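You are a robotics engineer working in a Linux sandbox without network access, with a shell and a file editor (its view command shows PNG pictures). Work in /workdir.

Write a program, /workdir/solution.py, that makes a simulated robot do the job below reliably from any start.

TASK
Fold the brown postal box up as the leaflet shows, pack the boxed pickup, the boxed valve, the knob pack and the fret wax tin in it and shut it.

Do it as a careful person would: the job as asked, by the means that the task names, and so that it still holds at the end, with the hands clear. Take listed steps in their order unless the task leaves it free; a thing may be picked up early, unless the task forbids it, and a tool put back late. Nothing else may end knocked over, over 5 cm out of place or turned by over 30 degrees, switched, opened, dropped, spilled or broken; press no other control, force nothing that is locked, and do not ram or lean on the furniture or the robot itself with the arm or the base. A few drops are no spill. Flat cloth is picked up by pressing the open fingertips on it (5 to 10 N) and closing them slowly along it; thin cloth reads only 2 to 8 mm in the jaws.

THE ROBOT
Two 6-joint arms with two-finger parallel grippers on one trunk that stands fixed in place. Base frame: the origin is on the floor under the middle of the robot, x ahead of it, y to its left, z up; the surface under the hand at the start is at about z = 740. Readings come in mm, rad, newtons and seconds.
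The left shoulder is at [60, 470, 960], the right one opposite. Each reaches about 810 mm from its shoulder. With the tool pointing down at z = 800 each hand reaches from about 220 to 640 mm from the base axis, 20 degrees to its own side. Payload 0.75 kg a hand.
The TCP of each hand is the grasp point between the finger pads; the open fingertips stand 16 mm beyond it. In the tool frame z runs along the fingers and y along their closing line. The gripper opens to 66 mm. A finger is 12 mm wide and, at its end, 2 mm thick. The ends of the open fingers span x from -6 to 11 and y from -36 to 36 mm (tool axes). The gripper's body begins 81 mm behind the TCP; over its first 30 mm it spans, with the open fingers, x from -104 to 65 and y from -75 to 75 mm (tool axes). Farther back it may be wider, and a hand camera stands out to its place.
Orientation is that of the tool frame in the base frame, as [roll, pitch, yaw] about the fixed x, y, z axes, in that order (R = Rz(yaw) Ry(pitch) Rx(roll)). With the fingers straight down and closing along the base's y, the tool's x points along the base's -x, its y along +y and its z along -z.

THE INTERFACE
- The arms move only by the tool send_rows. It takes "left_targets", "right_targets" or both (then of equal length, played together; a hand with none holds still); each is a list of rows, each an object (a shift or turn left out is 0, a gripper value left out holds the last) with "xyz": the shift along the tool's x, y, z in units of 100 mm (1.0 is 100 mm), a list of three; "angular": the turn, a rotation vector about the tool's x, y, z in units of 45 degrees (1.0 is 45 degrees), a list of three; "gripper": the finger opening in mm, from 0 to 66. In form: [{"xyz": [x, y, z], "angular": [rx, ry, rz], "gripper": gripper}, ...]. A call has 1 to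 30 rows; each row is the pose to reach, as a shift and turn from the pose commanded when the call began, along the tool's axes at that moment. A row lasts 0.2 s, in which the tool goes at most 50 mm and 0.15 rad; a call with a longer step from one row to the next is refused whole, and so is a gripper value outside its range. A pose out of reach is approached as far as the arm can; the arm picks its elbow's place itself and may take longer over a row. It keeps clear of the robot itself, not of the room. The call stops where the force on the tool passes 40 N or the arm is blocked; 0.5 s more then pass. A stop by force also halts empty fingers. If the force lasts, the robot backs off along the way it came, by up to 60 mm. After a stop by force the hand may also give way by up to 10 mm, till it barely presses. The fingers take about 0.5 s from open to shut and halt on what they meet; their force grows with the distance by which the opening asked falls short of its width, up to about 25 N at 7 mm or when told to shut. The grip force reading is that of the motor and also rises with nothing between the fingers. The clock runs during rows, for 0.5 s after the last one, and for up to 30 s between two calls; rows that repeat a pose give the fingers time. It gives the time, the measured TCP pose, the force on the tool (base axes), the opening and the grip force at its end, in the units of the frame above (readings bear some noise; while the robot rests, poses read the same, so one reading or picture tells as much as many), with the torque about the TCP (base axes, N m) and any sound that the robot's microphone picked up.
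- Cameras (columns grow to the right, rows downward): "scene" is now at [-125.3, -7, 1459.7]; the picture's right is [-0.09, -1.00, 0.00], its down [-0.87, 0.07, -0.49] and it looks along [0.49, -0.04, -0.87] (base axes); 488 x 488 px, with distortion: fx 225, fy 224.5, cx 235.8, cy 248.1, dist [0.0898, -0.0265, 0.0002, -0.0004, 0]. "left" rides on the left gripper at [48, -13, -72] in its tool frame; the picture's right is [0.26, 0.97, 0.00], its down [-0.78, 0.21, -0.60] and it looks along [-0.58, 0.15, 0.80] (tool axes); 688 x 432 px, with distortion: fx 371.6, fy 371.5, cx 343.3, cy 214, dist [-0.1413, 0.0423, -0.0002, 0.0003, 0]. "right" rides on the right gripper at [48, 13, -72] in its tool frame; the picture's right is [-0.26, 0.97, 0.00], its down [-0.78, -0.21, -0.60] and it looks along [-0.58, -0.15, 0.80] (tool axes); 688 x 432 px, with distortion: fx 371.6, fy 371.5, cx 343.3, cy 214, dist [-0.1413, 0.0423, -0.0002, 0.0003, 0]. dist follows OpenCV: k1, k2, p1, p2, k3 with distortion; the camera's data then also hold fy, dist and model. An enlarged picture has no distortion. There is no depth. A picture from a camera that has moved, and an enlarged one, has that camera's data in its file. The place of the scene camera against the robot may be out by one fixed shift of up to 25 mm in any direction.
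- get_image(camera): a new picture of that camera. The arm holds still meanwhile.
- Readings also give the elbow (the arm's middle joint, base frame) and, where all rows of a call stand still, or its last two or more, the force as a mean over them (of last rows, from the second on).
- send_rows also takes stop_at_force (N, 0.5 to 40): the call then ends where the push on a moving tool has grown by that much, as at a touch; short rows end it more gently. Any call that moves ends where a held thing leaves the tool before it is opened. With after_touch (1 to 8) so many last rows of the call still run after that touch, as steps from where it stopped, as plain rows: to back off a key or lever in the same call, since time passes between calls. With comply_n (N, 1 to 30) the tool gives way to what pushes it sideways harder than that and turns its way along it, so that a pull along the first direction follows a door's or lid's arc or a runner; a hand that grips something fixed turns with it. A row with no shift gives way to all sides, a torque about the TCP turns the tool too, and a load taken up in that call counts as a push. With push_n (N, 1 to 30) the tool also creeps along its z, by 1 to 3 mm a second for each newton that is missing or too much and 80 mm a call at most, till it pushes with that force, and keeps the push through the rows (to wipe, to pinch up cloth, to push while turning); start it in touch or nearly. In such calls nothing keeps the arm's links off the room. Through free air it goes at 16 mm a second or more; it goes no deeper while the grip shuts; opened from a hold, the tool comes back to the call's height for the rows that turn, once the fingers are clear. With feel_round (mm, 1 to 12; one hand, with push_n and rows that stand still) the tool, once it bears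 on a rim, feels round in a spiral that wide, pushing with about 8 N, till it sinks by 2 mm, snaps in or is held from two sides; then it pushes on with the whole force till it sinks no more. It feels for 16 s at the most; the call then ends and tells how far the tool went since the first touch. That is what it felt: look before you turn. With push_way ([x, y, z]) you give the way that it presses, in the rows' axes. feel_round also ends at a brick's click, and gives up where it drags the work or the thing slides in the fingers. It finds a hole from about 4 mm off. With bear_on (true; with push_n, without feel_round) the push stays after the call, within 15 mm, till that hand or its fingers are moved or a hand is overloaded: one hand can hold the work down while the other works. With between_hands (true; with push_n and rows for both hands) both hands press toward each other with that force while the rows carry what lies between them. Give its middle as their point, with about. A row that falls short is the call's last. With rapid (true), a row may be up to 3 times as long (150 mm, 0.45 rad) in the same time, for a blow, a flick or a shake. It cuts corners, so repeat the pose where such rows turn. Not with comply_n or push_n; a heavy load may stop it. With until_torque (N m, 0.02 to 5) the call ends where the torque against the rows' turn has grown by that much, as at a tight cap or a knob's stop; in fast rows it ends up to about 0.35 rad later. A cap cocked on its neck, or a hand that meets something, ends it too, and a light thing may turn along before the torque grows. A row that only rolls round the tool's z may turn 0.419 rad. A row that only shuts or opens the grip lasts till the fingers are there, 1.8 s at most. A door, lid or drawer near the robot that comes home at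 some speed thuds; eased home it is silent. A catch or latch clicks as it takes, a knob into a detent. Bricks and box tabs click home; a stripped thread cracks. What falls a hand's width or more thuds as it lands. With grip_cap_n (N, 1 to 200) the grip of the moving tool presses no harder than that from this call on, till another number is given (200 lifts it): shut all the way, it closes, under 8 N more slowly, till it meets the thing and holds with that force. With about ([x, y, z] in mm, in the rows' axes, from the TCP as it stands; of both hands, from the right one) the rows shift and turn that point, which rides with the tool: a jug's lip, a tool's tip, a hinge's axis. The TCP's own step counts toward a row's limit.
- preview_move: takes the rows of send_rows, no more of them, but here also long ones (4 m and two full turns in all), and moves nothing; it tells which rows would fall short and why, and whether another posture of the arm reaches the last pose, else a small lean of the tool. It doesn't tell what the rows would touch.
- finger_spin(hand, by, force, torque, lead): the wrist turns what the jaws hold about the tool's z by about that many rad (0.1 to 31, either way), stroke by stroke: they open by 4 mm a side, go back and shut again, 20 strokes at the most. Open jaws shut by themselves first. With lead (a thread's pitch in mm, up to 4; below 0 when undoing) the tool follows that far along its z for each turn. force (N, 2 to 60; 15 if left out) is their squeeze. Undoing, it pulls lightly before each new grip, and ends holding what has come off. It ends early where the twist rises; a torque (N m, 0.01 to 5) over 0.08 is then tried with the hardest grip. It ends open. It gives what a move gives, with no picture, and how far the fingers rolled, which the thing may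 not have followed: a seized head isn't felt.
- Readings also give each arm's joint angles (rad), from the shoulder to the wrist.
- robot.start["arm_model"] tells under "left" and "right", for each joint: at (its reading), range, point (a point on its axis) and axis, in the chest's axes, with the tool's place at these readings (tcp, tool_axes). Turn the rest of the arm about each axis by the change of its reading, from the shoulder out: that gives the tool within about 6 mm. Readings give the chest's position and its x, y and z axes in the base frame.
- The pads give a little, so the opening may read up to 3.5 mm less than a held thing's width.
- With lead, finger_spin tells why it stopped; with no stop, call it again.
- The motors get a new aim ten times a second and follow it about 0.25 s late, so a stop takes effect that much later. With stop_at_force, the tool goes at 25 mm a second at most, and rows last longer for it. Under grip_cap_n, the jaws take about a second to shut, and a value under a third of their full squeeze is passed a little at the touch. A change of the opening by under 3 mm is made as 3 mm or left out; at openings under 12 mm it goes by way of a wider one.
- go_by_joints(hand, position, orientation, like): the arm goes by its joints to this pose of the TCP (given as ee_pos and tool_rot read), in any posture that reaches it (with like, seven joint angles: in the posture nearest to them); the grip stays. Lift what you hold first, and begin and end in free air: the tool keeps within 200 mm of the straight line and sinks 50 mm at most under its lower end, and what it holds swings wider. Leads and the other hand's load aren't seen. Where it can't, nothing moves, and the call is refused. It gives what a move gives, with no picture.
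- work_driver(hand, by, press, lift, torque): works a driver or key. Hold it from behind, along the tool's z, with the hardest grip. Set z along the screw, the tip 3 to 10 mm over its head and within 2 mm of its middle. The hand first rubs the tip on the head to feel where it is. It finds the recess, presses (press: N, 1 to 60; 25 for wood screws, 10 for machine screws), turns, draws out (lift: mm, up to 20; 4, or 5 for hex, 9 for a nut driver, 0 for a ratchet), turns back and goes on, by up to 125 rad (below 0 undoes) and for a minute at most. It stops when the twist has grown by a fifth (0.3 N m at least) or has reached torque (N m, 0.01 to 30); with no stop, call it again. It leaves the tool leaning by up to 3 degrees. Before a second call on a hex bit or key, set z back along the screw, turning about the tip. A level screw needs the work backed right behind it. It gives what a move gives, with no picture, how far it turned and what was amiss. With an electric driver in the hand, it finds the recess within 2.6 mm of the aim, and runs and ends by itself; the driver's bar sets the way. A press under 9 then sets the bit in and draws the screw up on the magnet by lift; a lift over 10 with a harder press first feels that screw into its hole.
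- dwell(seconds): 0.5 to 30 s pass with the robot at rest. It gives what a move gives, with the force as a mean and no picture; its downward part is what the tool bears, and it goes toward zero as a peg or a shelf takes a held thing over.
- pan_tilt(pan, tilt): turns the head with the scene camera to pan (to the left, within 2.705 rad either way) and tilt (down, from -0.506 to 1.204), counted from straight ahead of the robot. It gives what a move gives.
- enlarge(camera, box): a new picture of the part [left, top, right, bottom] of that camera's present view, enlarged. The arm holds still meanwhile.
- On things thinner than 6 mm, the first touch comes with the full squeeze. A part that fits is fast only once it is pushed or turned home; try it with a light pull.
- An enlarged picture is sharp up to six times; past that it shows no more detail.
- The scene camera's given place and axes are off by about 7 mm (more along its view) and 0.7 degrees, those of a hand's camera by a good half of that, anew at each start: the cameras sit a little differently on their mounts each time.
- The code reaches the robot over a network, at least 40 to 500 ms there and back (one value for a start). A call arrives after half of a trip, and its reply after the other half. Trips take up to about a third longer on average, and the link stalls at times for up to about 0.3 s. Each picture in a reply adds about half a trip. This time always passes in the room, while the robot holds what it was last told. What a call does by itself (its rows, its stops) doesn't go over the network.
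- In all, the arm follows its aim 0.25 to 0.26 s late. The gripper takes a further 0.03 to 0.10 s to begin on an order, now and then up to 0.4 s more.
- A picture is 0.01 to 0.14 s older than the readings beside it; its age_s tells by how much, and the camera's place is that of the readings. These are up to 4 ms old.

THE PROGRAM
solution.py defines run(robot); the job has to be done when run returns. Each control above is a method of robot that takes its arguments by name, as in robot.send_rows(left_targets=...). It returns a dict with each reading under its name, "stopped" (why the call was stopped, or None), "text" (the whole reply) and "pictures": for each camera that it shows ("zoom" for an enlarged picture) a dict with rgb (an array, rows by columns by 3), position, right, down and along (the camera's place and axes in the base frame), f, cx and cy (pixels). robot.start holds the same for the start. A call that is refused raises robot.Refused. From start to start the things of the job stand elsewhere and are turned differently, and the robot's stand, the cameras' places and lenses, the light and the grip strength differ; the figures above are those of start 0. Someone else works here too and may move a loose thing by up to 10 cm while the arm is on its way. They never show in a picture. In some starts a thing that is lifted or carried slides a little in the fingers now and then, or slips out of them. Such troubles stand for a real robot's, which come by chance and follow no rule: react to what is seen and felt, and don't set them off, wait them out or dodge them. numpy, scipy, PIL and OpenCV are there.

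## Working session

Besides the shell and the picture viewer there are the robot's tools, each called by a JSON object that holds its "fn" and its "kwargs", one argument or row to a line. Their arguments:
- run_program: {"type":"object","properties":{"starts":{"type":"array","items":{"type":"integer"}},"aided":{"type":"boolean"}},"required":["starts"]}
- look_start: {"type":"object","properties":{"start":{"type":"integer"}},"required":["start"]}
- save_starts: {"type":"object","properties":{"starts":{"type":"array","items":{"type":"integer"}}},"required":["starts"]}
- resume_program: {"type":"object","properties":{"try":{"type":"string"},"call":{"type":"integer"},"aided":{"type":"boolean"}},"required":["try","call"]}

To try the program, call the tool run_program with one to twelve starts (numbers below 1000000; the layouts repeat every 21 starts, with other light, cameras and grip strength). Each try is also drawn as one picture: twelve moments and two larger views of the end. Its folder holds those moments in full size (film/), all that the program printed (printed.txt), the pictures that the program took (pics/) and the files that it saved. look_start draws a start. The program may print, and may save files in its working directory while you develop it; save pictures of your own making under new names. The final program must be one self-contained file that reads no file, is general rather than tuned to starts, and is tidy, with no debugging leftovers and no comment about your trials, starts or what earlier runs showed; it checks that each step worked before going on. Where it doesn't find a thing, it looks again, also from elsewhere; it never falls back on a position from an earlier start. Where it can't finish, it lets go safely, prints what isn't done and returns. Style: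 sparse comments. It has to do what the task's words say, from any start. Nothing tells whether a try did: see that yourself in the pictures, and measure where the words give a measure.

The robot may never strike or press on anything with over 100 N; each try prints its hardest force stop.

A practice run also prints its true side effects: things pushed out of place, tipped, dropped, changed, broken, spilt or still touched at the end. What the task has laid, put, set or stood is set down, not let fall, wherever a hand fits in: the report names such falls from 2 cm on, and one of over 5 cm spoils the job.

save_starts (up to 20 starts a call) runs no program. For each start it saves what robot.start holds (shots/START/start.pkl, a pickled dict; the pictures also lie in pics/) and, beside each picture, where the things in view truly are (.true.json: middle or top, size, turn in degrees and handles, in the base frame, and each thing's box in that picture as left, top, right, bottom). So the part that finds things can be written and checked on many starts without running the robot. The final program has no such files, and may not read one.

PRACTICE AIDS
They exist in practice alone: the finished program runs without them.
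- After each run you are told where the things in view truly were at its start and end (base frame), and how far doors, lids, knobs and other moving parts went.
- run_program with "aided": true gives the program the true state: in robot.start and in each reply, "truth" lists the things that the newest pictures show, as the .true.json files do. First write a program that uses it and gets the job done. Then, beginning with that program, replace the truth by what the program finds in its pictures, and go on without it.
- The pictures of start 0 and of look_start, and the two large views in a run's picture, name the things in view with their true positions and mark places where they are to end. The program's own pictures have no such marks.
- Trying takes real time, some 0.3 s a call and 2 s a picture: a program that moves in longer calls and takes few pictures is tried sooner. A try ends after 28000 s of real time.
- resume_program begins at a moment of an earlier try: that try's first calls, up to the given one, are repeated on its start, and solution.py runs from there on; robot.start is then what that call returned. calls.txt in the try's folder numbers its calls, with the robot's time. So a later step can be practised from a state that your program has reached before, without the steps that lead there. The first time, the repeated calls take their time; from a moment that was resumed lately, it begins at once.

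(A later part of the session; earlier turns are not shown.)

```bash
cd /workdir; cat src/p4_job.py
```

```text
# ---------------------------------------------------------------- the job

# Where the box lies for folding its sides and for all later steps: x, and y toward its front wall's hand.
SIDES_PLACE, TRAY_PLACE = (415.0, 28.0), (402.0, 32.0)
TRIES = 4
# Place in box axes, spin, lean and tilt, for a hand whose shoulder lies toward +Y.
CALIBRATION_POSES = [
    (-40, 60, 260, -90, -15, 15), (-130, 100, 220, -105, -10, 60), (-40, -90, 220, -120, -20, 40),
    (-90, 120, 100, -120, 10, -30), (0, -80, 130, 0, 30, 0), (-100, 250, 100, 0, 0, -20), (30, 270, 100, 45, -10, 10),
    (-40, 240, 130, 0, 20, 60), (30, 320, 80, -30, 50, 20), (-30, 320, 100, -90, -10, 50)]
# Corners of the gripper's rail and of the brackets on it, in tool axes.
HULL = np.array([(x, y, z) for xs, ys, zs in (((-28, 28), (-77, 77), (-81, -125)), ((-111,), (-22, 22), (-94, -150)),
                                              ((66,), (-24, 24), (-68, -95))) for x in xs for y in ys for z in zs], float)
GRASP_LEAN = 22
ALL_ROUND = range(0, 360, 30)
SPRUNG = {'front': 34, 'top': 10, 'inner': 60}
TRAY = {'front': 90, 'top': 90, 'inner': 90, **{('side', sx): 90 for sx in (-1, 1)},
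        **{('ear', sx, sy): 90 for sx in (-1, 1) for sy in (-1, 1)}}


def goods():
    return [Item(name, parts, tints, (MAT, BROWN)) for name, parts, tints in (
        ('boxed pickup', block(90, 36, 24), (TEAL,)), ('boxed valve', block(75, 28, 26), (ORANGE,)),
        ('knob pack', block(60, 42, 22), (WHITE, GREY)), ('fret wax tin', disc(48, 21), (YELLOW,)))]


def one_finger(p, R, side, gap):
    """The inner edge of the tip of the open finger that lies toward `side` is at p."""
    return Pose(p, R, gap, (np.clip(2 - 30 * R[2, 0], -4, 8), np.sign(R[:, 1] @ side) * gap / 2, 16))


def shut_tip(p, R):
    return Pose(p, R, 0, (2, -2 * np.sign(R[2, 1]), 16))


def pinch(p, R, gap):
    return Pose(p, R, gap, (2, 0, 9))


def grasp(xy, bearing, lean, side, gap):
    """The wrist leans toward `bearing` and the fingers close across it."""
    toward = np.array([cosd(bearing), sind(bearing), 0])
    R = tool_axes(-UP * cosd(lean) - toward * sind(lean), side * (toward * cosd(lean) - UP * sind(lean)))
    return Pose(np.r_[xy, TABLE + 9], R, gap, (2, 0, 16))


def bearing_of(v):
    return np.degrees(np.arctan2(v[1], v[0]))


def distances(blocked):
    return cv2.distanceTransform((blocked == 0).astype(np.uint8), cv2.DIST_L2, 5) * np.float32(CELL)


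class Bench(Rig):
    """Looking, and the moves that all steps share."""

    def __init__(self, robot):
        super().__init__(robot)
        self.box = Box('postal box', blank(), (BROWN,), (MAT, WHITE))
        self.items = {item.name: item for item in goods()}
        self.packed, self.locked, self.pinned, self.place = [], (), None, SIDES_PLACE
        self.mat = self.headroom = None

    def above(self, pose, height):
        if self.box.angles.get('back', 0) > 20:
            height = max(height, np.vstack(self.box.corners())[:, 2].max() + 25 - TABLE)
        return pose.slack(max(0, TABLE + height - pose.p[2]) * UP)

    def rise(self, hand, height):
        pose = self.pose(hand)
        if self.pinned and self.pinned[0] == hand:
            self.pinned = None
        return ([pose.slack(), pose.slack(4 * UP)] if pose.push.any() else []) + [self.above(pose, height)]

    def strain(self, hand, pose):
        """How awkward a pose is: joints near their ends, the gripper near the robot's stand, the leaflet or a wall."""
        q, miss = self.arms[hand].posture(pose)
        hull = pose.tcp + HULL @ pose.R.T
        stand = np.maximum(hull[:, 0] - 182, hull[:, 2] - 833).min()
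        excess = (100 * (q[1] - 1.08), 100 * (0.55 - q[2]), 40 * (abs(q[5]) - 2.5), 40 * (0.35 - abs(q[4])), 30 - stand,
                  (25 - sample(self.headroom, cells(hull), 0).min()) / 3)
        return 10 * miss + np.maximum(excess, 0).sum() + abs(q[5]) / 2

    def easiest(self, hand, poses):
        return min(((self.strain(hand, pose), pose) for pose in poses), key=lambda way: way[0])

    def reach(self, hand, pose, height=100):
        """Go up, across and down."""
        self.move({hand: self.rise(hand, height) + [self.above(pose, height)]})
        self.move({hand: pose})

    def swing(self, hand, pose, height=120):
        self.move({hand: self.rise(hand, height)})
        self.transit({hand: pose}, hold=1)

    def is_aside(self, hand):
        return abs(self.pose(hand).p[1]) > 400 and self.pose(hand).p[2] > TABLE + 200

    def aside(self, *hands):
        for hand in hands or HANDS:
            if not self.is_aside(hand):
                self.swing(hand, self.aside_pose(hand))

    @staticmethod
    def aside_pose(hand):
        return Pose((330, 430 if hand == 'left' else -430, TABLE + 240), DOWN, 66)

    def park(self, hand):
        end = 1 if hand == self.box.hands[1] else -1
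        place = self.work_place()
        pose = self.above(Pose(place.p(0, end * 210, 0), place.tool(-90, 0, end * 15), self.pose(hand).grip), 130)
        if self.is_aside(hand):
            self.transit({hand: pose})
        elif np.linalg.norm(self.pose(hand).tcp - pose.tcp) > 30:
            self.reach(hand, pose)

    def withdraw(self):
        """Let go and back away along the fingers."""
        for hand in HANDS:
            pose = self.pose(hand).slack()
            if pose.p[2] < TABLE + 230:
                loose = pose.but(grip=min(66, self.opening(hand) + 40) if self.opening(hand) > 0.7 else 0)
                away = loose.but(-50 * pose.R[:, 2])
                self.move({hand: [pose, loose, loose, loose, away, self.above(away, 130)]}, step=15, grip_cap_n=200)
        self.pinned = None

    def survey(self):
        """A picture of the whole table with the arms out of the way."""
        self.aside()
        return self.overlook(np.array([(x, y, TABLE) for x in (240, 740) for y in (-590, 540)]))

    def see_box(self, expected=None, doubts=None, hand=None):
        """Find the box again and measure creases: `expected` has their new angles, `doubts` angles that they may have."""
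        box = self.box.but(expected)
        shapes = [box] + [box.but({crease: angle}) for crease in doubts or () for angle in doubts[crease]]
        corners = np.vstack([corners for shape in shapes for corners in shape.corners()])
        views = [self.overlook(np.vstack([corners - (60, 60, 0), corners + (60, 60, 0)]))]
        if not self.pinned and not doubts:
            near, far = search(views[0], box, (-3, 0, 3), 10), search(views[0], box, range(-80, 81, 4), 150)
            box = far[1] if far[0] > near[0] + 0.15 else box
        if hand:
            views.append(self.look(hand))
        for crease, angles in (doubts or {}).items():
            box = box.but({crease: best_angle(views, box, crease, angles)})
        seen, deviation = fit(views, box, [crease for crease in box.angles if crease not in self.locked])
        if deviation > 3:
            raise Failed('the box is not seen well')
        self.box = box.but({crease: seen.angles[crease] for crease in (*(expected or ()), *(doubts or ()))},
                           xy=seen.xy, yaw=seen.yaw)
        return self.box

    def inspect(self, hand, doubts, y=None):
        """Measure the creases from above with a hand's camera."""
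        end = 1 if hand == self.box.hands[1] else -1
        self.reach(hand, Pose(self.box.p(0, end * 85 if y is None else y, 170), self.box.tool(90 - 90 * end, 0), 0))
        return self.see_box(doubts=doubts, hand=hand).angles

    def pin(self, hand, x, y, z=3, tilt=None, force=10):
        """Hold the box down with shut fingers."""
        if self.pinned == (hand, x, y):
            return
        for other in sorted(HANDS, key=lambda h: self.pose(h).push.any()):
            self.park(other)
        for _ in range(TRIES):
            self.square_up()
            box = self.box
            pose = shut_tip(box.p(x, y, z), box.tool(-90, 0, tilt or (43 if hand == box.hands[1] else -40)))
            self.reach(hand, pose.but(10 * UP - 15 * pose.R[:, 2]))
            if np.linalg.norm(self.see_box().p(x, y, z) - pose.p) < 6:
                self.move({hand: pose.but(8 * UP)}, step=10)
                self.move({hand: [pose, pose.but(push=-force * UP)]}, step=3, hold=1)
                self.pinned = hand, x, y
                self.see_box()
                return
            self.park(hand)
        raise Failed('the box does not keep its place')

    def work_place(self):
        x, y = self.place
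        return self.box.but(xy=(x, -y * np.sign(np.cos(self.box.yaw))), yaw=np.pi * round(self.box.yaw / np.pi))

    def misplacement(self):
        goal = self.work_place()
        return max(np.linalg.norm(self.box.p(0, y, 0) - goal.p(0, y, 0)) for y in (-FRONT, BACK))

    def square_up(self):
        """Bring the box to where both hands can work on it."""
        for _ in range(TRIES):
            self.see_box()
            if self.misplacement() < (20 if self.locked else 10 if self.place == SIDES_PLACE else 14):
                return
            self.clear_way()
            self.drag()
        raise Failed('the box does not come to the working place')

    def holds(self):
        """Poses to move the box by: a pinch on the finished front wall, or else a fingertip of each hand on the card."""
        box, goal = self.box, self.work_place()
        front, back = box.hands
        if self.locked:
            return {front: self.easiest(front, [Pose(box.p(x, -EAR, 36), box.tool(-90, lean, -10), 0, (2, 0, 16))
                                                for x in (0, -45) for lean in (0, 20)])[1]}
        holds = {}
        for hand, tilt, rows in ((front, -30, (-20,)), (back, 30, (210, 160))):
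            holds[hand] = self.easiest(hand, [
                shut_tip(box.p(np.clip(goal.xy[0] - box.p(0, y, 0)[0], -60, 60), y, 3), goal.tool(-90, lean, tilt))
                for y in rows for lean in (0, 20)])[1].but(push=-9 * UP)
        return holds

    def drag(self):
        holds, before = self.holds(), self.box
        loose = {hand: pose.slack(10 * UP) if pose.push.any() else pose.but(grip=44) for hand, pose in holds.items()}
        self.transit({hand: self.above(pose, 100) for hand, pose in loose.items()})
        if np.linalg.norm(self.see_box().xy - before.xy) < 10:
            self.move(loose, step=15)
            self.move({hand: [pose.slack(), pose] for hand, pose in holds.items()}, step=3, hold=4)
            for _ in range(3):
                box, goal = self.box, self.work_place()
                stages = [box.but(xy=box.xy + (goal.xy - box.xy) * t, yaw=box.yaw + (goal.yaw - box.yaw) * t)
                          for t in np.linspace(0.2, 1, 5)]
                ways = {hand: [box.carried(self.pose(hand), stage, self.locked) for stage in stages] for hand in holds}
                for hand, way in ways.items():
                    pull = -0.4 * holds[hand].push[2] * unit(way[-1].p - self.pose(hand).p)
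                    ways[hand] = [pose.but(push=holds[hand].push + pull) for pose in way]
                self.move(ways, step=8, hold=1)
                self.box = goal
                self.see_box()
                if not 5 < self.misplacement() < 45:
                    break
            self.move({hand: self.pose(hand).slack(grip=loose[hand].grip) for hand in holds}, hold=2)
            self.move({hand: self.pose(hand).but(8 * UP) for hand in holds}, step=4)
        self.move({hand: self.rise(hand, 100) for hand in holds})
        for hand in HANDS:
            self.park(hand)

    def prepare(self):
        self.call('pan_tilt', pan=0, tilt=0.9)
        for hand in HANDS:
            self.arms[hand].calibrate(np.zeros(len(ARM_ERRORS)))
            self.anchor(hand, self.aside_pose(hand).p, DOWN)
            self.settle(hand)
        self.scene, self.scene_errors = View(self.call('get_image', camera='scene')['pictures']['scene']), np.zeros(6)
        score, self.box = search(self.survey(), self.box.but(xy=(450, 0)), range(0, 360, 4), 400)
        if score < 0.9:
            raise Failed('the flat box is not seen')
        before, views = self.see_box(), {hand: [] for hand in HANDS}
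        for hand, yaw in zip(HANDS, (0, np.pi)):
            frame = self.box.but(xy=(SIDES_PLACE[0], 0), yaw=yaw)
            for pose in CALIBRATION_POSES:
                self.transit({hand: Pose(frame.p(*pose[:3]), frame.tool(*pose[3:]), 66)}, hold=2)
                views[hand].append(self.look(hand))
            self.transit({hand: self.aside_pose(hand)})
        if np.linalg.norm(self.see_box().p(0, 200, 0) - before.p(0, 200, 0)) > 4:
            raise Failed('the box was moved during the calibration')
        self.box, share = calibrate(self, self.box, self.overlook(np.vstack(self.box.corners())), views)
        if share < 0.8:
            raise Failed('the pictures of the flat box do not agree')
        off_mat = (self.survey().flat() != MAT).astype(np.uint8)
        off_mat[(GRID[..., 0] < 600) & (abs(GRID[..., 1]) < 500)] = 0
        self.headroom = distances(cv2.morphologyEx(off_mat, cv2.MORPH_OPEN, np.ones((40, 40), np.uint8)))


class Packer(Bench):
    """Finding, moving and packing the four things."""

    def find(self, view, name, within=900):
        item = self.items[name]
        score, item = search(view, item, (0,) if item.is_round else range(0, 180, 10), within)
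        score, item = search(view, item, (0,) if item.is_round else (-5, 0, 5), 30)
        if score < 0.9:
            return None
        item = fit([view], item, reaches=(6, 4, 3))[0]
        self.items[name] = item.but(yaw=0) if item.is_round else item
        return self.items[name]

    def find_anywhere(self, name):
        view = self.survey()
        self.mat = view.flat() == MAT
        if self.find(view, name):
            return self.items[name]
        for hand, way in zip(HANDS, (1, -1)):
            for y in (400, 220, 20):
                self.swing(hand, grasp((360, way * y), 180, 0, 1, 66).but(230 * UP))
                if self.find(self.look(hand), name):
                    return self.items[name]
            self.aside(hand)
        raise Failed(f'the {name} is not seen')

    def plan_carry(self, hand, item, xy, bearings):
        """The strain, the grasp and the pose that sets the thing down, for the easiest way to carry it."""
        others = distances(raster([other.corners()[0] for other in self.items.values() if other.name != item.name]))
        ways = []
        for side in (1, -1):
            end_strain, end = self.easiest(hand, [grasp(xy, bearing, GRASP_LEAN, side, 0) for bearing in bearings])
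            for turn in range(0, 360, 30 if item.is_round else 180):
                start = grasp(item.xy, np.degrees(item.yaw) + turn, GRASP_LEAN, side, min(66, item.size[1] + 20))
                room = sample(others, cells(start.p + np.outer((-1, 1), start.R[:, 1]) * (start.grip / 2 + 4)), 0).min()
                strain = self.strain(hand, start) + self.strain(hand, self.hover(start)) / 2 + end_strain
                ways.append((strain + max(0, 14 - room) / 2, start, end))
        return min(ways, key=lambda way: way[0])

    @staticmethod
    def hover(pose):
        return pose.but(pose.R @ (20, 0, -60) + 40 * UP, grip=66)

    def nearer_hand(self, p):
        return 'left' if p[1] > 0 else 'right'

    def aim_at(self, hand, name, pose):
        """Look at a thing from over `pose`; true if it lies where it was thought to."""
        before = self.items[name]
        self.swing(hand, self.hover(pose))
        item = self.find(self.look(hand), name, 130)
        return item is not None and np.linalg.norm(item.xy - before.xy) < 25

    def slide(self, hand, name, xy):
        """Draw a thing toward a place with a fingertip."""
        _, pose = self.easiest(hand, [grasp(self.items[name].xy, bearing, lean, side, 0)
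                                      for bearing in ALL_ROUND for lean in (10, 36) for side in (1, -1)])
        if self.aim_at(hand, name, pose):
            item = self.items[name]
            pose = pose.but(p=item.p(0, 0, item.size[2] + 2))
            pressed = pose.but(push=-5 * UP)
            self.move({hand: pose.but(15 * UP)})
            self.move({hand: [pose, pressed, pressed.but(p=np.r_[xy, pose.p[2]])]}, step=6, hold=1)

    def carry(self, hand, name, goal, height):
        """Take a thing to the place that goal() gives, with one of its bearings."""
        if not self.aim_at(hand, name, self.plan_carry(hand, self.items[name], *goal())[1]):
            return
        strain, start, end = self.plan_carry(hand, self.items[name], *goal())
        if strain > 25 or np.linalg.norm(turn_between(self.pose(hand).R, start.R)) > 0.7:
            return
        self.move({hand: start.but(-40 * start.R[:, 2])})
        self.move({hand: start}, step=10)
        start = start.but(grip=0)
        self.move({hand: start}, hold=4)
        try:
            self.move({hand: start.but(8 * UP)}, step=4)
            for _ in range(TRIES):
                self.bring(hand, end, height)
                self.see_box()
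                end = end.but(p=np.r_[goal()[0], end.p[2]])
                if self.lower(hand, end, height):
                    break
            else:
                raise Failed(f'the {name} finds no room')
        except Failed:
            if self.opening(hand) > 15:
                self.bring(hand, start, height)
                self.lower(hand, start, height)
                self.let_go(hand)
            raise
        self.let_go(hand)
        self.items[name] = self.items[name].but(xy=end.p[:2])

    def bring(self, hand, pose, height):
        self.move({hand: self.above(self.pose(hand), height)})
        self.transit({hand: self.above(pose, height)})
        if self.opening(hand) < 15:
            raise Failed('the thing is not in the fingers')

    def lower(self, hand, pose, height):
        """True if the held thing has got all the way down."""
        self.move({hand: self.above(pose, height)})
        self.move({hand: [pose.but(25 * UP), pose.but(2 * UP)]}, step=8, hold=1)
        return self.tip(hand)[2] < pose.p[2] + 16

    def let_go(self, hand):
        pose = self.pose(hand).but(grip=self.opening(hand) + 6)
        self.move({hand: pose}, hold=2)
        self.move({hand: [pose.but(-25 * pose.R[:, 2]), pose.but(50 * UP - 25 * pose.R[:, 2])]}, step=12)

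    def needed_room(self):
        """The part of the table that the box and the hands that fold it take up."""
        goal = self.work_place()
        flat = [np.vstack(replace(box, angles={}).corners()) for box in (self.box, goal)]
        strip = np.array([goal.p(x, y, 0) for x in (-25, 35) for y in (-275, 400)])
        return distances(raster([np.vstack(flat), strip])) < 25

    def parking(self, hand, item):
        shoulder = self.arms[hand].true.points[1, :2]
        own = distances(shadow(item, self.scene.camera[0])) < 12
        free = (self.mat | own | (raster(self.box.corners()) > 0)).astype(np.uint8)
        free = cv2.morphologyEx(free, cv2.MORPH_CLOSE, np.ones((5, 5), np.uint8))
        radius, reach = np.hypot(*item.size[:2]) / 2, np.linalg.norm(GRID[..., :2] - shoulder, axis=-1)
        lack = (np.maximum(radius + 10 - distances(self.needed_room()), 0) + np.maximum(52 - distances(free == 0), 0)
                + np.maximum(abs(reach - 430) - 120, 0))
        return GRID[..., :2].reshape(-1, 2)[np.argmin(30 * lack + np.linalg.norm(GRID[..., :2] - item.xy, axis=-1))]

    def set_aside(self, name):
        """Move a thing to a free place within easy reach."""
        item = self.items[name]
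        hand = self.nearer_hand(item.xy)
        xy = self.parking(hand, item)
        if self.plan_carry(hand, item, xy, ALL_ROUND)[0] > 20:
            self.slide(hand, name, xy)
        else:
            self.carry(hand, name, lambda: (xy, ALL_ROUND), 100 if self.box.angles else 57)

    def clear_way(self):
        names = [name for name in self.items if name not in self.packed]
        for _ in range(4 * TRIES):
            view = self.survey()
            self.mat = view.flat() == MAT
            self.see_box()
            items, room = [self.find(view, name) or self.find_anywhere(name) for name in names], self.needed_room()
            in_the_way = [item for item in items if (raster(item.corners()) & room).any()]
            if not in_the_way:
                return
            self.set_aside(in_the_way[0].name)
        raise Failed('things are still in the way')

    def place_in_box(self, name):
        """Where a thing goes: the lid's hand, which has farther to reach, fills the nearer part."""
        places = {'right': ((48, 10), (4, 20), (-44, 35), (-43, -27)), 'left': ((-48, 10), (-4, 10), (44, -22), (43, 42))}
        return self.box.p(*places[self.box.hands[0]][list(self.items).index(name)], 0)[:2]

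    def is_inside(self, item):
        x, y, _ = self.box.local(item.corners()[0]).T
        return abs(x).max() < 86 and y.min() > -62 and y.max() < 80

    def pack(self, name):
        for _ in range(TRIES):
            item = self.find_anywhere(name)
            hand = self.nearer_hand(item.xy)

            def goal():
                return self.place_in_box(name), [bearing_of(self.box.d(0, 1 if hand == self.box.hands[1] else -1, 0))]

            self.see_box()
            if self.is_inside(item):
                self.packed.append(name)
                return
            if self.plan_carry(hand, item, *goal())[0] > 20:
                self.set_aside(name)
            else:
                self.carry(hand, name, goal, 100)
        raise Failed(f'the {name} is not in the box')
```

```bash
cd /workdir; cat src/p5_fold.py
```

```text
class Job(Packer):
    """The folds, in the leaflet's order."""

    def scoop(self, hand, panel, hinge, radius, tool, push, top):
        """Lift an edge that lies flat, `radius` from the point `hinge`, by pushing on it with the inside of an open finger."""
        other, way = self.pinned[0], self.box.parts[panel].way
        pin, firm = self.pose(other), self.pose(other).but(push=-18 * UP)

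        def ray(angle):
            return out * cosd(angle) + UP * sind(angle)

        for tries in range(2 * TRIES):
            if self.box.spot(panel, {}, *(hinge + radius * np.array(way)), 0)[2] > TABLE + 8:
                return
            crease, out = self.box.p(*hinge, 0), self.box.d(*way, 0)
            start, edge = (one_finger(crease + r * out, tool(0), out, 60) for r in (radius + 6, radius))
            if not tries:
                self.reach(hand, start.but(8 * UP))
            self.move({hand: [start, start.but(push=-4 * UP), edge.but(push=-4 * UP), edge.but(push=-push * out - 4 * UP)],
                       other: [pin, firm, firm, firm.but(push=firm.push + 0.8 * push * out)]}, step=3, hold=1)
            felt = crease + out * ((self.tip(hand) - crease) @ out - radius)
            self.move({hand: [start.but(p=felt + radius * ray(a), R=tool(max(0, a - 7)), push=2 * ray(a + 90) - push * ray(a))
                              for a in (3, 6, 10, *np.linspace(15, top, 7))]}, step=5, turn=0.06)
            high, loaded = self.pose(hand).slack(), self.opening(hand)
            self.move({hand: [high.but(p=felt + (radius + 3) * ray(top)), high.but(p=felt + (radius + 9) * ray(top - 5)),
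                              start.but(p=felt + (radius + 12) * ray(top - 18)), start.but(p=crease + (radius + 9) * ray(8))],
                       other: pin}, step=8, turn=0.06)
            angle = self.see_box(doubts={panel: range(0, 60, 4)}).angles[panel]
            if loaded > self.opening(hand) + 0.9:
                self.box = self.box.but({panel: max(angle, 14)})
        raise Failed('the edge slips off the finger')

    def fold_side(self, sx):
        front, back = self.box.hands
        crease, (depth, y) = ('side', sx), (21.3, -10) if sx > 0 else (22.3, 15)
        doubts = {crease: range(0, 100, 8), **{('ear', sx, sy): range(-45, 1, 5) for sy in (-1, 1)}}
        self.pin(back, -72 if sx > 0 else 58, y + 35)
        angle = self.inspect(front, doubts)[crease] if crease in self.box.angles else 0
        for _ in range(TRIES):
            self.scoop(front, crease, (sx * SIDE, y), 53, push=9, top=44, tool=lambda a: self.box.tool(
                180, *((24 + a / 5, 6 - 0.7 * a) if sx < 0 else (44 - 0.3 * a, 0.7 * a - 3))))
            box = self.box
            out, R = box.d(sx, 0, 0), box.tool(180, 18, 8) if sx < 0 else box.tool(180, 42, -3)

            def at(x, z):
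                return one_finger(box.p(sx * (SIDE + x), -50, z), R, out, 60)

            def behind(a):
                return at(42 * cosd(a) + 1.5 * sind(a), 1.5 + 42 * sind(a) - 1.5 * cosd(a))

            way = [at(61, 10)] + [at(53 * cosd(a), 53 * sind(a) - 9.5) for a in (15, 25, 35, 45, 55, 65)] if angle < 65 else [at(38, 42)]
            self.reach(front, way[0], 70)
            self.move({front: way + [behind(a) for a in (80, 95, 110, 125, 137)]}, step=7, hold=1)
            over = 137
            for _ in range(6):
                over += np.clip(2 * (self.tip(front)[2] - TABLE - depth), -8, 10)
                self.move({front: behind(over)}, step=4, hold=12)
            self.box = box.but({crease: 87, **{('ear', sx, sy): -17 for sy in (-1, 1)}})
            self.move({front: [behind(a) for a in (145, 125, 105, 85)] + [at(45, 42)]}, step=12, hold=1)
            angle = self.inspect(front, doubts)[crease]
            if angle > 84:
                return
            depth -= 1.2 * (angle > 65)
        raise Failed(f'a side stands at {angle:.0f} degrees')

    def fold_ear(self, sx, sy):
        hand, other = self.box.hands[::-sy]
        crease, over = ('ear', sx, sy), 152 if sy < 0 else 148
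        doubts = {('side', sx): range(72, 92, 4), crease: range(-30, 100, 10)}
        self.place = TRAY_PLACE
        self.pin(other, 0, 58 if sy < 0 else -50)
        angle = self.inspect(hand, doubts)[crease] if self.box.angles[crease] > 0 else 0
        for _ in range(TRIES):
            box = self.box.but({('side', sx): 85})
            out, R = box.d(sx, 0, 0), box.tool(90 - 90 * sy, 25 if sx < 0 else 38)

            def touch(a, r, z, gap, side, off=0):
                return one_finger(box.spot(crease, {crease: a}, sx * (SIDE + z), sy * (EAR + r), -off), R, side * out, gap)

            if angle < 32:
                way = [touch(-25, 42, 16, 52, 1, 6)] + [touch(a, 42, 16, 48, 1) for a in (-10, 5, 20, 40, 60, 80, 100)]
                self.reach(hand, way[0], 70)
                self.move({hand: way}, step=7, hold=1)
                self.move({hand: [touch(a, 42, 16, 48, 1) for a in (80, 60, 40)] + [touch(22, 46, 16, 56, 1)]}, step=12)
                self.box = self.box.but({crease: 48})
            way = [touch(a, 42, 18, 66, -1) for a in (40, 60, 80, 100, 120, 135, over)]
            wall = box.spot(('side', sx), {}, sx * (SIDE + 40), 0, 0)
            self.reach(hand, touch(12, 46, 18, 60, -1), 62)
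            self.move({hand: way + [touch(over, 42, 18, (wall - way[-1].p) @ out, -1)]}, step=7, hold=1)
            self.wait(15)
            self.box = self.box.but({('side', sx): 80, crease: 88})
            self.move({hand: way[:1:-1] + [touch(70, 44, 20, 66, -1)]}, step=10)
            angle = self.inspect(hand, doubts)[crease]
            if angle > 62:
                self.box = self.box.but({crease: 88})
                return
        raise Failed(f'an ear stands at {angle:.0f} degrees')

    def nudge_sides(self):
        """Creases have some play; leave both sides at the upright end of it."""
        front, back = self.box.hands
        self.pin(front, 0, -50)
        for sx in (1, -1):
            R = self.box.tool(0, 25 if sx < 0 else 38)
            way = [one_finger(self.box.p(sx * x, 30, 42), R, self.box.d(sx, 0, 0), 60) for x in (125, 106, 98, 112)]
            self.reach(back, way[0], 75)
            self.move({back: way[1:3]}, step=4, hold=1)
            self.move({back: way[3]})
            self.box = self.box.but({('side', sx): 88})

    def see_front(self):
        doubts = {'front': range(0, 95, 6), 'inner': range(0, 125, 10), 'top': range(0, 95, 10)}
        angles = self.inspect(self.box.hands[0], doubts, y=-130)
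        return [angles[crease] for crease in doubts]

    def crease_inner_wall(self, angles):
        """Lift the front edge and break its creases between the fingers, so that it rolls when it is pushed."""
        front, _ = self.box.hands
        self.scoop(front, 'inner', (0, -138), 55.4, lambda a: self.box.tool(-90, 5, min(a, 25) - 8), push=8, top=52)
        box = self.box
        out = box.d(0, -1, 0)

        def spot(wall, roll, r, z=0):
            return box.spot('inner', {'front': wall, 'top': roll / 2, 'inner': roll / 2}, 0, -ROLL - r, z)

        def held(wall, roll, gap=0, r=36):
            R = box.tool(-90, 8, wall + roll - 90)
            return Pose(spot(wall, roll, r, 0 if gap else CARD / 2), R, gap, (2, np.sign(R[:, 1] @ out) * gap / 2, 16))

        if sum(angles) < 45:
            blade = one_finger(box.p(0, -200, 2), box.tool(-90, 0, -42), out, 60)
            self.reach(front, blade.but(box.d(0, -4, 12)), 40)
            self.move({front: [blade, blade.but(p=box.p(0, -186, 2))]}, step=5)
            lift = (3, 14, 47), (12, 18, 43), (25, 22, 42), (40, 28, 42), (55, 33, 42), (70, 36, 42), (82, 38, 42)
            self.box, taken = box.but({'front': 35}), held(84, 31)
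            self.move({front: [blade.but(p=spot(*stage)) for stage in lift] + [held(84, 31, 50, 42), held(84, 31, 14)]}, step=8)
        else:
            taken = held(angles[0], sum(angles[1:]))
            self.reach(front, taken.but(-50 * taken.R[:, 2], grip=44), 130)
            self.move({front: taken.but(grip=44)}, step=8)
        self.move({front: taken}, hold=4)
        self.check_pinch(front)
        self.move({front: [held(60, 60), held(35, 95), held(8, 127)]}, step=6, hold=1)
        self.box = box.but(SPRUNG)
        self.wait(12)
        self.move({front: [held(18, 100), held(28, 76)]}, step=8)
        self.move({front: self.pose(front).but(grip=30)}, hold=2)

    def check_pinch(self, hand):
        if not 0.7 < self.opening(hand) < 6:
            raise Failed('the card is not between the fingers')

    def roll_front(self):
        """Raise the front wall with one finger while the other rolls the inner wall over the ears."""
        front, _ = self.box.hands
        box = self.box
        inward = box.d(0, 1, 0)

        def under(wall):
            return one_finger(box.spot('front', {'front': wall}, 60, -FRONT - 50, 0), box.tool(-90, -9, -55), -inward, 45)

        def astride(wall, top, inner, tilt):
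            p = box.spot('inner', {'front': wall, 'top': top, 'inner': inner}, 60, -177.4, 0)
            _, y, z = box.local(p)
            gap = ((y + FRONT) * sind(wall) + z * cosd(wall) + CARD / 2) / sind(wall + tilt)
            return one_finger(p, box.tool(-90, -9, -tilt), inward, gap)

        self.reach(front, under(25).but(-42 * inward))
        self.move({front: [under(a) for a in (25, 38, 50, 62, 74, 82, 87)]}, step=7, hold=1)
        for stages in ([(87, 8, 62, 40), (87, 10, 82, 28)], [(87, 15, 105, 16), (87, 22, 122, 8), (88, 36, 126, 6), (89, 55, 118, 6)]):
            self.move({front: [astride(*stage) for stage in stages]}, step=6, hold=5)
            if self.opening(front) > self.pose(front).grip + 9 or np.linalg.norm(self.tip(front) - self.pose(front).p) > 20:
                raise Failed('the inner wall is caught')

    def seat_front(self):
        """Squeeze the double wall till its tabs stand over their slots, ease the grip and press them home from above."""
        front, back = self.box.hands
        self.box = self.box.but(TRAY)
        box = self.see_box()
        clamp = Pose(box.p(60, -78, 24), box.tool(-90, -9, -6), 0, (2, 0, 16))
        R = box.tool(-90, 0, 68)
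        press = Pose(box.p(-47, -75, 56), R, 0, (2, -6.6 * np.sign(R[2, 1]), 6))
        self.heard.clear()
        self.move({front: clamp}, hold=6, grip_cap_n=18)
        self.move({back: self.rise(back, 73) + [press.but(box.d(0, 55, 52)), press.but(22 * UP)]})
        for squeeze, force in TRIES * [(18, 0), (18, 12), (5, 18), (5, 22), (5, 26), (5, 30)]:
            if self.heard.count('click') >= 2:
                break
            self.move({front: clamp}, hold=2, grip_cap_n=squeeze)
            self.move({back: press.but(push=-force * UP) if force else press.but(7 * UP)}, step=4, hold=12)
        self.move({back: [press.but(2 * UP), press.but(32 * UP)]}, hold=2)
        self.move({front: clamp.but(grip=60)}, hold=3, grip_cap_n=200)
        self.move({back: press.but(box.d(0, 80, 62))})
        self.park(back)

    def fold_front(self):
        self.pin(self.box.hands[1], 0, 60)
        angles = self.see_front() if 'inner' in self.box.angles else [0, 0, 0]
        if angles[0] < 75 and sum(angles[1:]) < 55:
            self.crease_inner_wall(angles)
            self.see_front()
        self.roll_front()
        self.seat_front()
        if self.see_front()[0] < 84 or 'click' not in self.heard:
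            raise Failed('the tabs have not clicked home')
        self.box, self.locked = self.box.but(TRAY), tuple(TRAY)

    def see_lid(self, expected=None):
        return self.see_box(expected, {'back': range(0, 95, 5), 'lid': range(0, 30, 5), 'flap': range(0, 100, 10)})

    def raise_back(self):
        front, back = self.box.hands
        if 'flap' not in self.box.angles:
            self.clear_way()
        elif self.see_lid().angles['back'] > 25:
            return
        self.pin(front, 0, -10, tilt=-20)
        self.scoop(back, 'flap', (0, FLAP), 44.6, lambda a: self.box.tool(-90, 5, 8 - min(a, 25)), push=7, top=52)
        box = self.box
        out = box.d(0, 1, 0)

        def lift(wall, lid, r, tilt):
            p = box.spot('flap', {'back': wall, 'lid': lid, 'flap': 15}, 0, FLAP + r, 0)
            return one_finger(p, box.tool(-90, 0, tilt), out, 60)

        blade = one_finger(box.p(0, 338, 2), box.tool(-90, 0, 42), out, 60)
        self.reach(back, blade.but(box.d(0, 4, 12)), 40)
        self.move({back: [blade, blade.but(p=box.p(0, 320, 2))]}, step=5)
        self.box = box.but({'back': 43, 'lid': 5})
        self.move({back: [lift(*stage) for stage in ((2, 2, 27, 42), (8, 6, 20, 42), (20, 10, 12, 42), (35, 12, 5, 40),
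                                                     (50, 13, 0, 36), (65, 14, 0, 30), (80, 15, 0, 24), (90, 17, 0, 20))]}, step=10)
        self.wait(8)
        self.move({back: [lift(75, 12, 0, 26), lift(55, 8, 0, 36), lift(38, 4, 10, 42)]}, step=15)
        self.move({back: self.pose(back).but(box.d(0, 55, 60))})
        if self.see_lid().angles['back'] < 25:
            raise Failed('the back wall has not come up')

    def fold_wing(self, sx):
        """Take a wing's end between the fingers and roll it over, in the air."""
        front, back = self.box.hands
        self.pin(front, 0, -10, tilt=-20)
        box, crease, slant = self.box, ('wing', sx), 17 if sx > 0 else 11
        rest, work, angle = box.angles['back'], 45 if sx > 0 else 42, box.angles.get(crease, 0)

        def held(wall, wing, gap=0, away=0, slant=slant):
            R, t = box.but({'back': wall, crease: wing}).placed()[crease]
            axes = tool_axes(R @ (-sx * sind(slant), -cosd(slant), 0), R @ (-cosd(slant), sx * sind(slant), 0))
            return pinch(R @ (sx * 128, 258 + away, CARD / 2) + t, axes, gap)

        self.move({back: [held(rest, angle, 56, 100, 0), held(rest, angle, 56, 40)]})
        self.move({back: held(rest, angle, 56)}, step=8)
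        self.move({back: held(rest, angle)}, hold=4)
        self.box = box.but({crease: angle})
        self.check_pinch(back)
        self.move({back: [held(work, a) for a in np.linspace(angle, 147, 9)]}, step=8, turn=0.12, hold=1)
        self.wait(15)
        self.box = box.but({crease: 87})
        self.move({back: [held(work, a) for a in (130, 110, 92)] + [held(rest, 92)]}, step=8, turn=0.12)
        self.move({back: [held(rest, 92, 24, away) for away in (0, 0, 40, 100)]}, step=12)
        self.see_lid()

    def fold_flap(self):
        """Take the flap between the fingers and fold it while laying the lid back, which opens the box for packing."""
        front, back = self.box.hands
        self.pin(front, 0, -10, tilt=-20)
        box = self.box
        now = np.array([box.angles[crease] for crease in ('back', 'lid', 'flap')])

        def held(angles, gap=0, r=36):
            p = box.spot('flap', dict(zip(('back', 'lid', 'flap'), angles)), -15, FLAP + r)
            return pinch(p, box.tool(-90, 0, 90 - sum(angles)), gap)

        self.move({back: held(now, 50, 75)})
        self.move({back: held(now, 50)}, step=8)
        self.move({back: held(now)}, hold=4)
        self.check_pinch(back)
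        self.move({back: [held(angles) for angles in np.linspace(now, (0, 0, 131), 5)[1:]]}, step=10, hold=1)
        self.wait(15)
        self.box = box.but({'back': 0, 'lid': 0, 'flap': 78})
        self.move({back: [held((0, 0, a)) for a in (115, 98, 82)] + [held((0, 0, 82), 24, r) for r in (36, 36, 110)]}, step=10)
        self.inspect(back, {'flap': range(0, 120, 10)}, y=300)
        self.locked += 'flap', ('wing', -1), ('wing', 1)

    def shut(self):
        front, back = self.box.hands
        if self.box.angles['back'] > 10 and self.lid_gap() < 8:
            return
        self.pin(front, -55, -78, z=56, tilt=-56, force=12)
        box, pin = self.box, self.pose(front)
        out, flap = box.d(0, 1, 0), box.angles['flap']

        def held(wall, gap=0, r=36):
            p = box.spot('flap', {'back': wall, 'lid': 0}, 0, FLAP + r)
            return pinch(p, box.tool(-90, 0, 90 - flap - wall), gap)

        def push(wall, lid, r=138, tilt=45, off=0):
            return one_finger(box.spot('lid', {'back': wall, 'lid': lid}, 8, LID + r, -off), box.tool(-90, 0, tilt), out, 66)

        def tuck(y, z):
            return Pose(box.p(-45, y, z), pin.R, 0, (2, 2 * np.sign(pin.R[2, 1]), 16))

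        if box.angles['back'] < 10:
            self.reach(back, held(0, 40, 70))
            self.move({back: held(0, 40)}, step=8)
            self.move({back: held(0)}, hold=4)
            self.check_pinch(back)
            self.move({back: [held(wall) for wall in (12, 25, 37, 48)]}, step=12, hold=6)
            self.box = box.but({'back': 18})
            self.move({back: [held(34), held(18), held(18, 30), held(18, 30), held(18, 30, 80)]}, step=12)
        blade = push(0, 0, 195, off=-6)
        self.reach(back, blade, 136)
        self.move({back: push(0, 0, 135, off=-6)}, step=8)
        self.box = box.but({'back': 55, 'lid': 25})
        self.move({back: [push(*stage) for stage in ((10, 0, 135), (25, 3, 135), (40, 5), (55, 7), (70, 10), (82, 13), (90, 18),
                                                     (91, 28), (91, 38), (91, 48), (91, 56))]}, step=10, hold=1)
        self.move({front: [pin.slack(), pin.slack(box.d(0, -3, 4)), tuck(-105, 78)]}, step=8)
        self.pinned = None
        for lid, y, z in ((66, -92, 88), (67, -78, 86), (68, -66, 83), (73, -66, 74), (78, -68, 65)):
            self.move({front: tuck(y, z), back: push(91, lid, tilt=42)}, step=4, hold=1)
        self.move({front: [tuck(-85, 67), tuck(-130, 80)]}, step=8)
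        self.move({back: push(91, 85, tilt=39)}, step=8, hold=1)
        self.box = box.but({'back': 89, 'lid': 92, 'flap': 88, ('wing', -1): 88, ('wing', 1): 88})
        for force in (3, 6):
            self.move({back: push(91, 90, tilt=39).but(push=-force * UP)}, step=3, hold=3)
        self.wait(15)
        self.move({back: [push(90, lid, tilt=39) for lid in (86, 78, 65)]}, step=4, hold=3)
        self.aside()
        self.wait(10)
        if self.lid_gap() > 8:
            raise Failed('the lid has come up again')

    def lid_gap(self):
        angles = self.see_box(doubts={'lid': range(0, 100, 5), 'back': range(0, 95, 5)}).angles
        return 180 - angles['back'] - angles['lid']

    def steps(self):
        signs = (1, -1)
        return [('find the box and calibrate', self.prepare),
                ('make room', self.clear_way),
                *[('fold a side up', partial(self.fold_side, sx)) for sx in signs],
                *[('fold an ear in', partial(self.fold_ear, -sx * sy, sy)) for sy in (-1, 1) for sx in signs],
                ('set the sides upright', self.nudge_sides),
                ('roll the front wall over', self.fold_front),
                ('raise the back wall', self.raise_back),
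                *[('fold a wing in', partial(self.fold_wing, sx)) for sx in signs],
                ('fold the flap in', self.fold_flap),
                *[(f'pack the {name}', partial(self.pack, name)) for name in self.items],
                ('shut the lid', self.shut)]

    def attempt(self, name, step):
        for _ in range(TRIES):
            try:
                step()
                return True
            except Failed as trouble:
                print(f'{name}: {trouble}')
            try:
                self.withdraw()
            except Failed as trouble:
                print(f'drawing back: {trouble}')
        return False


def run(robot):
    job = Job(robot)
    steps = job.steps()
    for done, (name, step) in enumerate(steps):
        if not job.attempt(name, step):
            print('Not done:', ', '.join(name for name, _ in steps[done:]))
            return
    print('The box is folded, packed and shut.')
```

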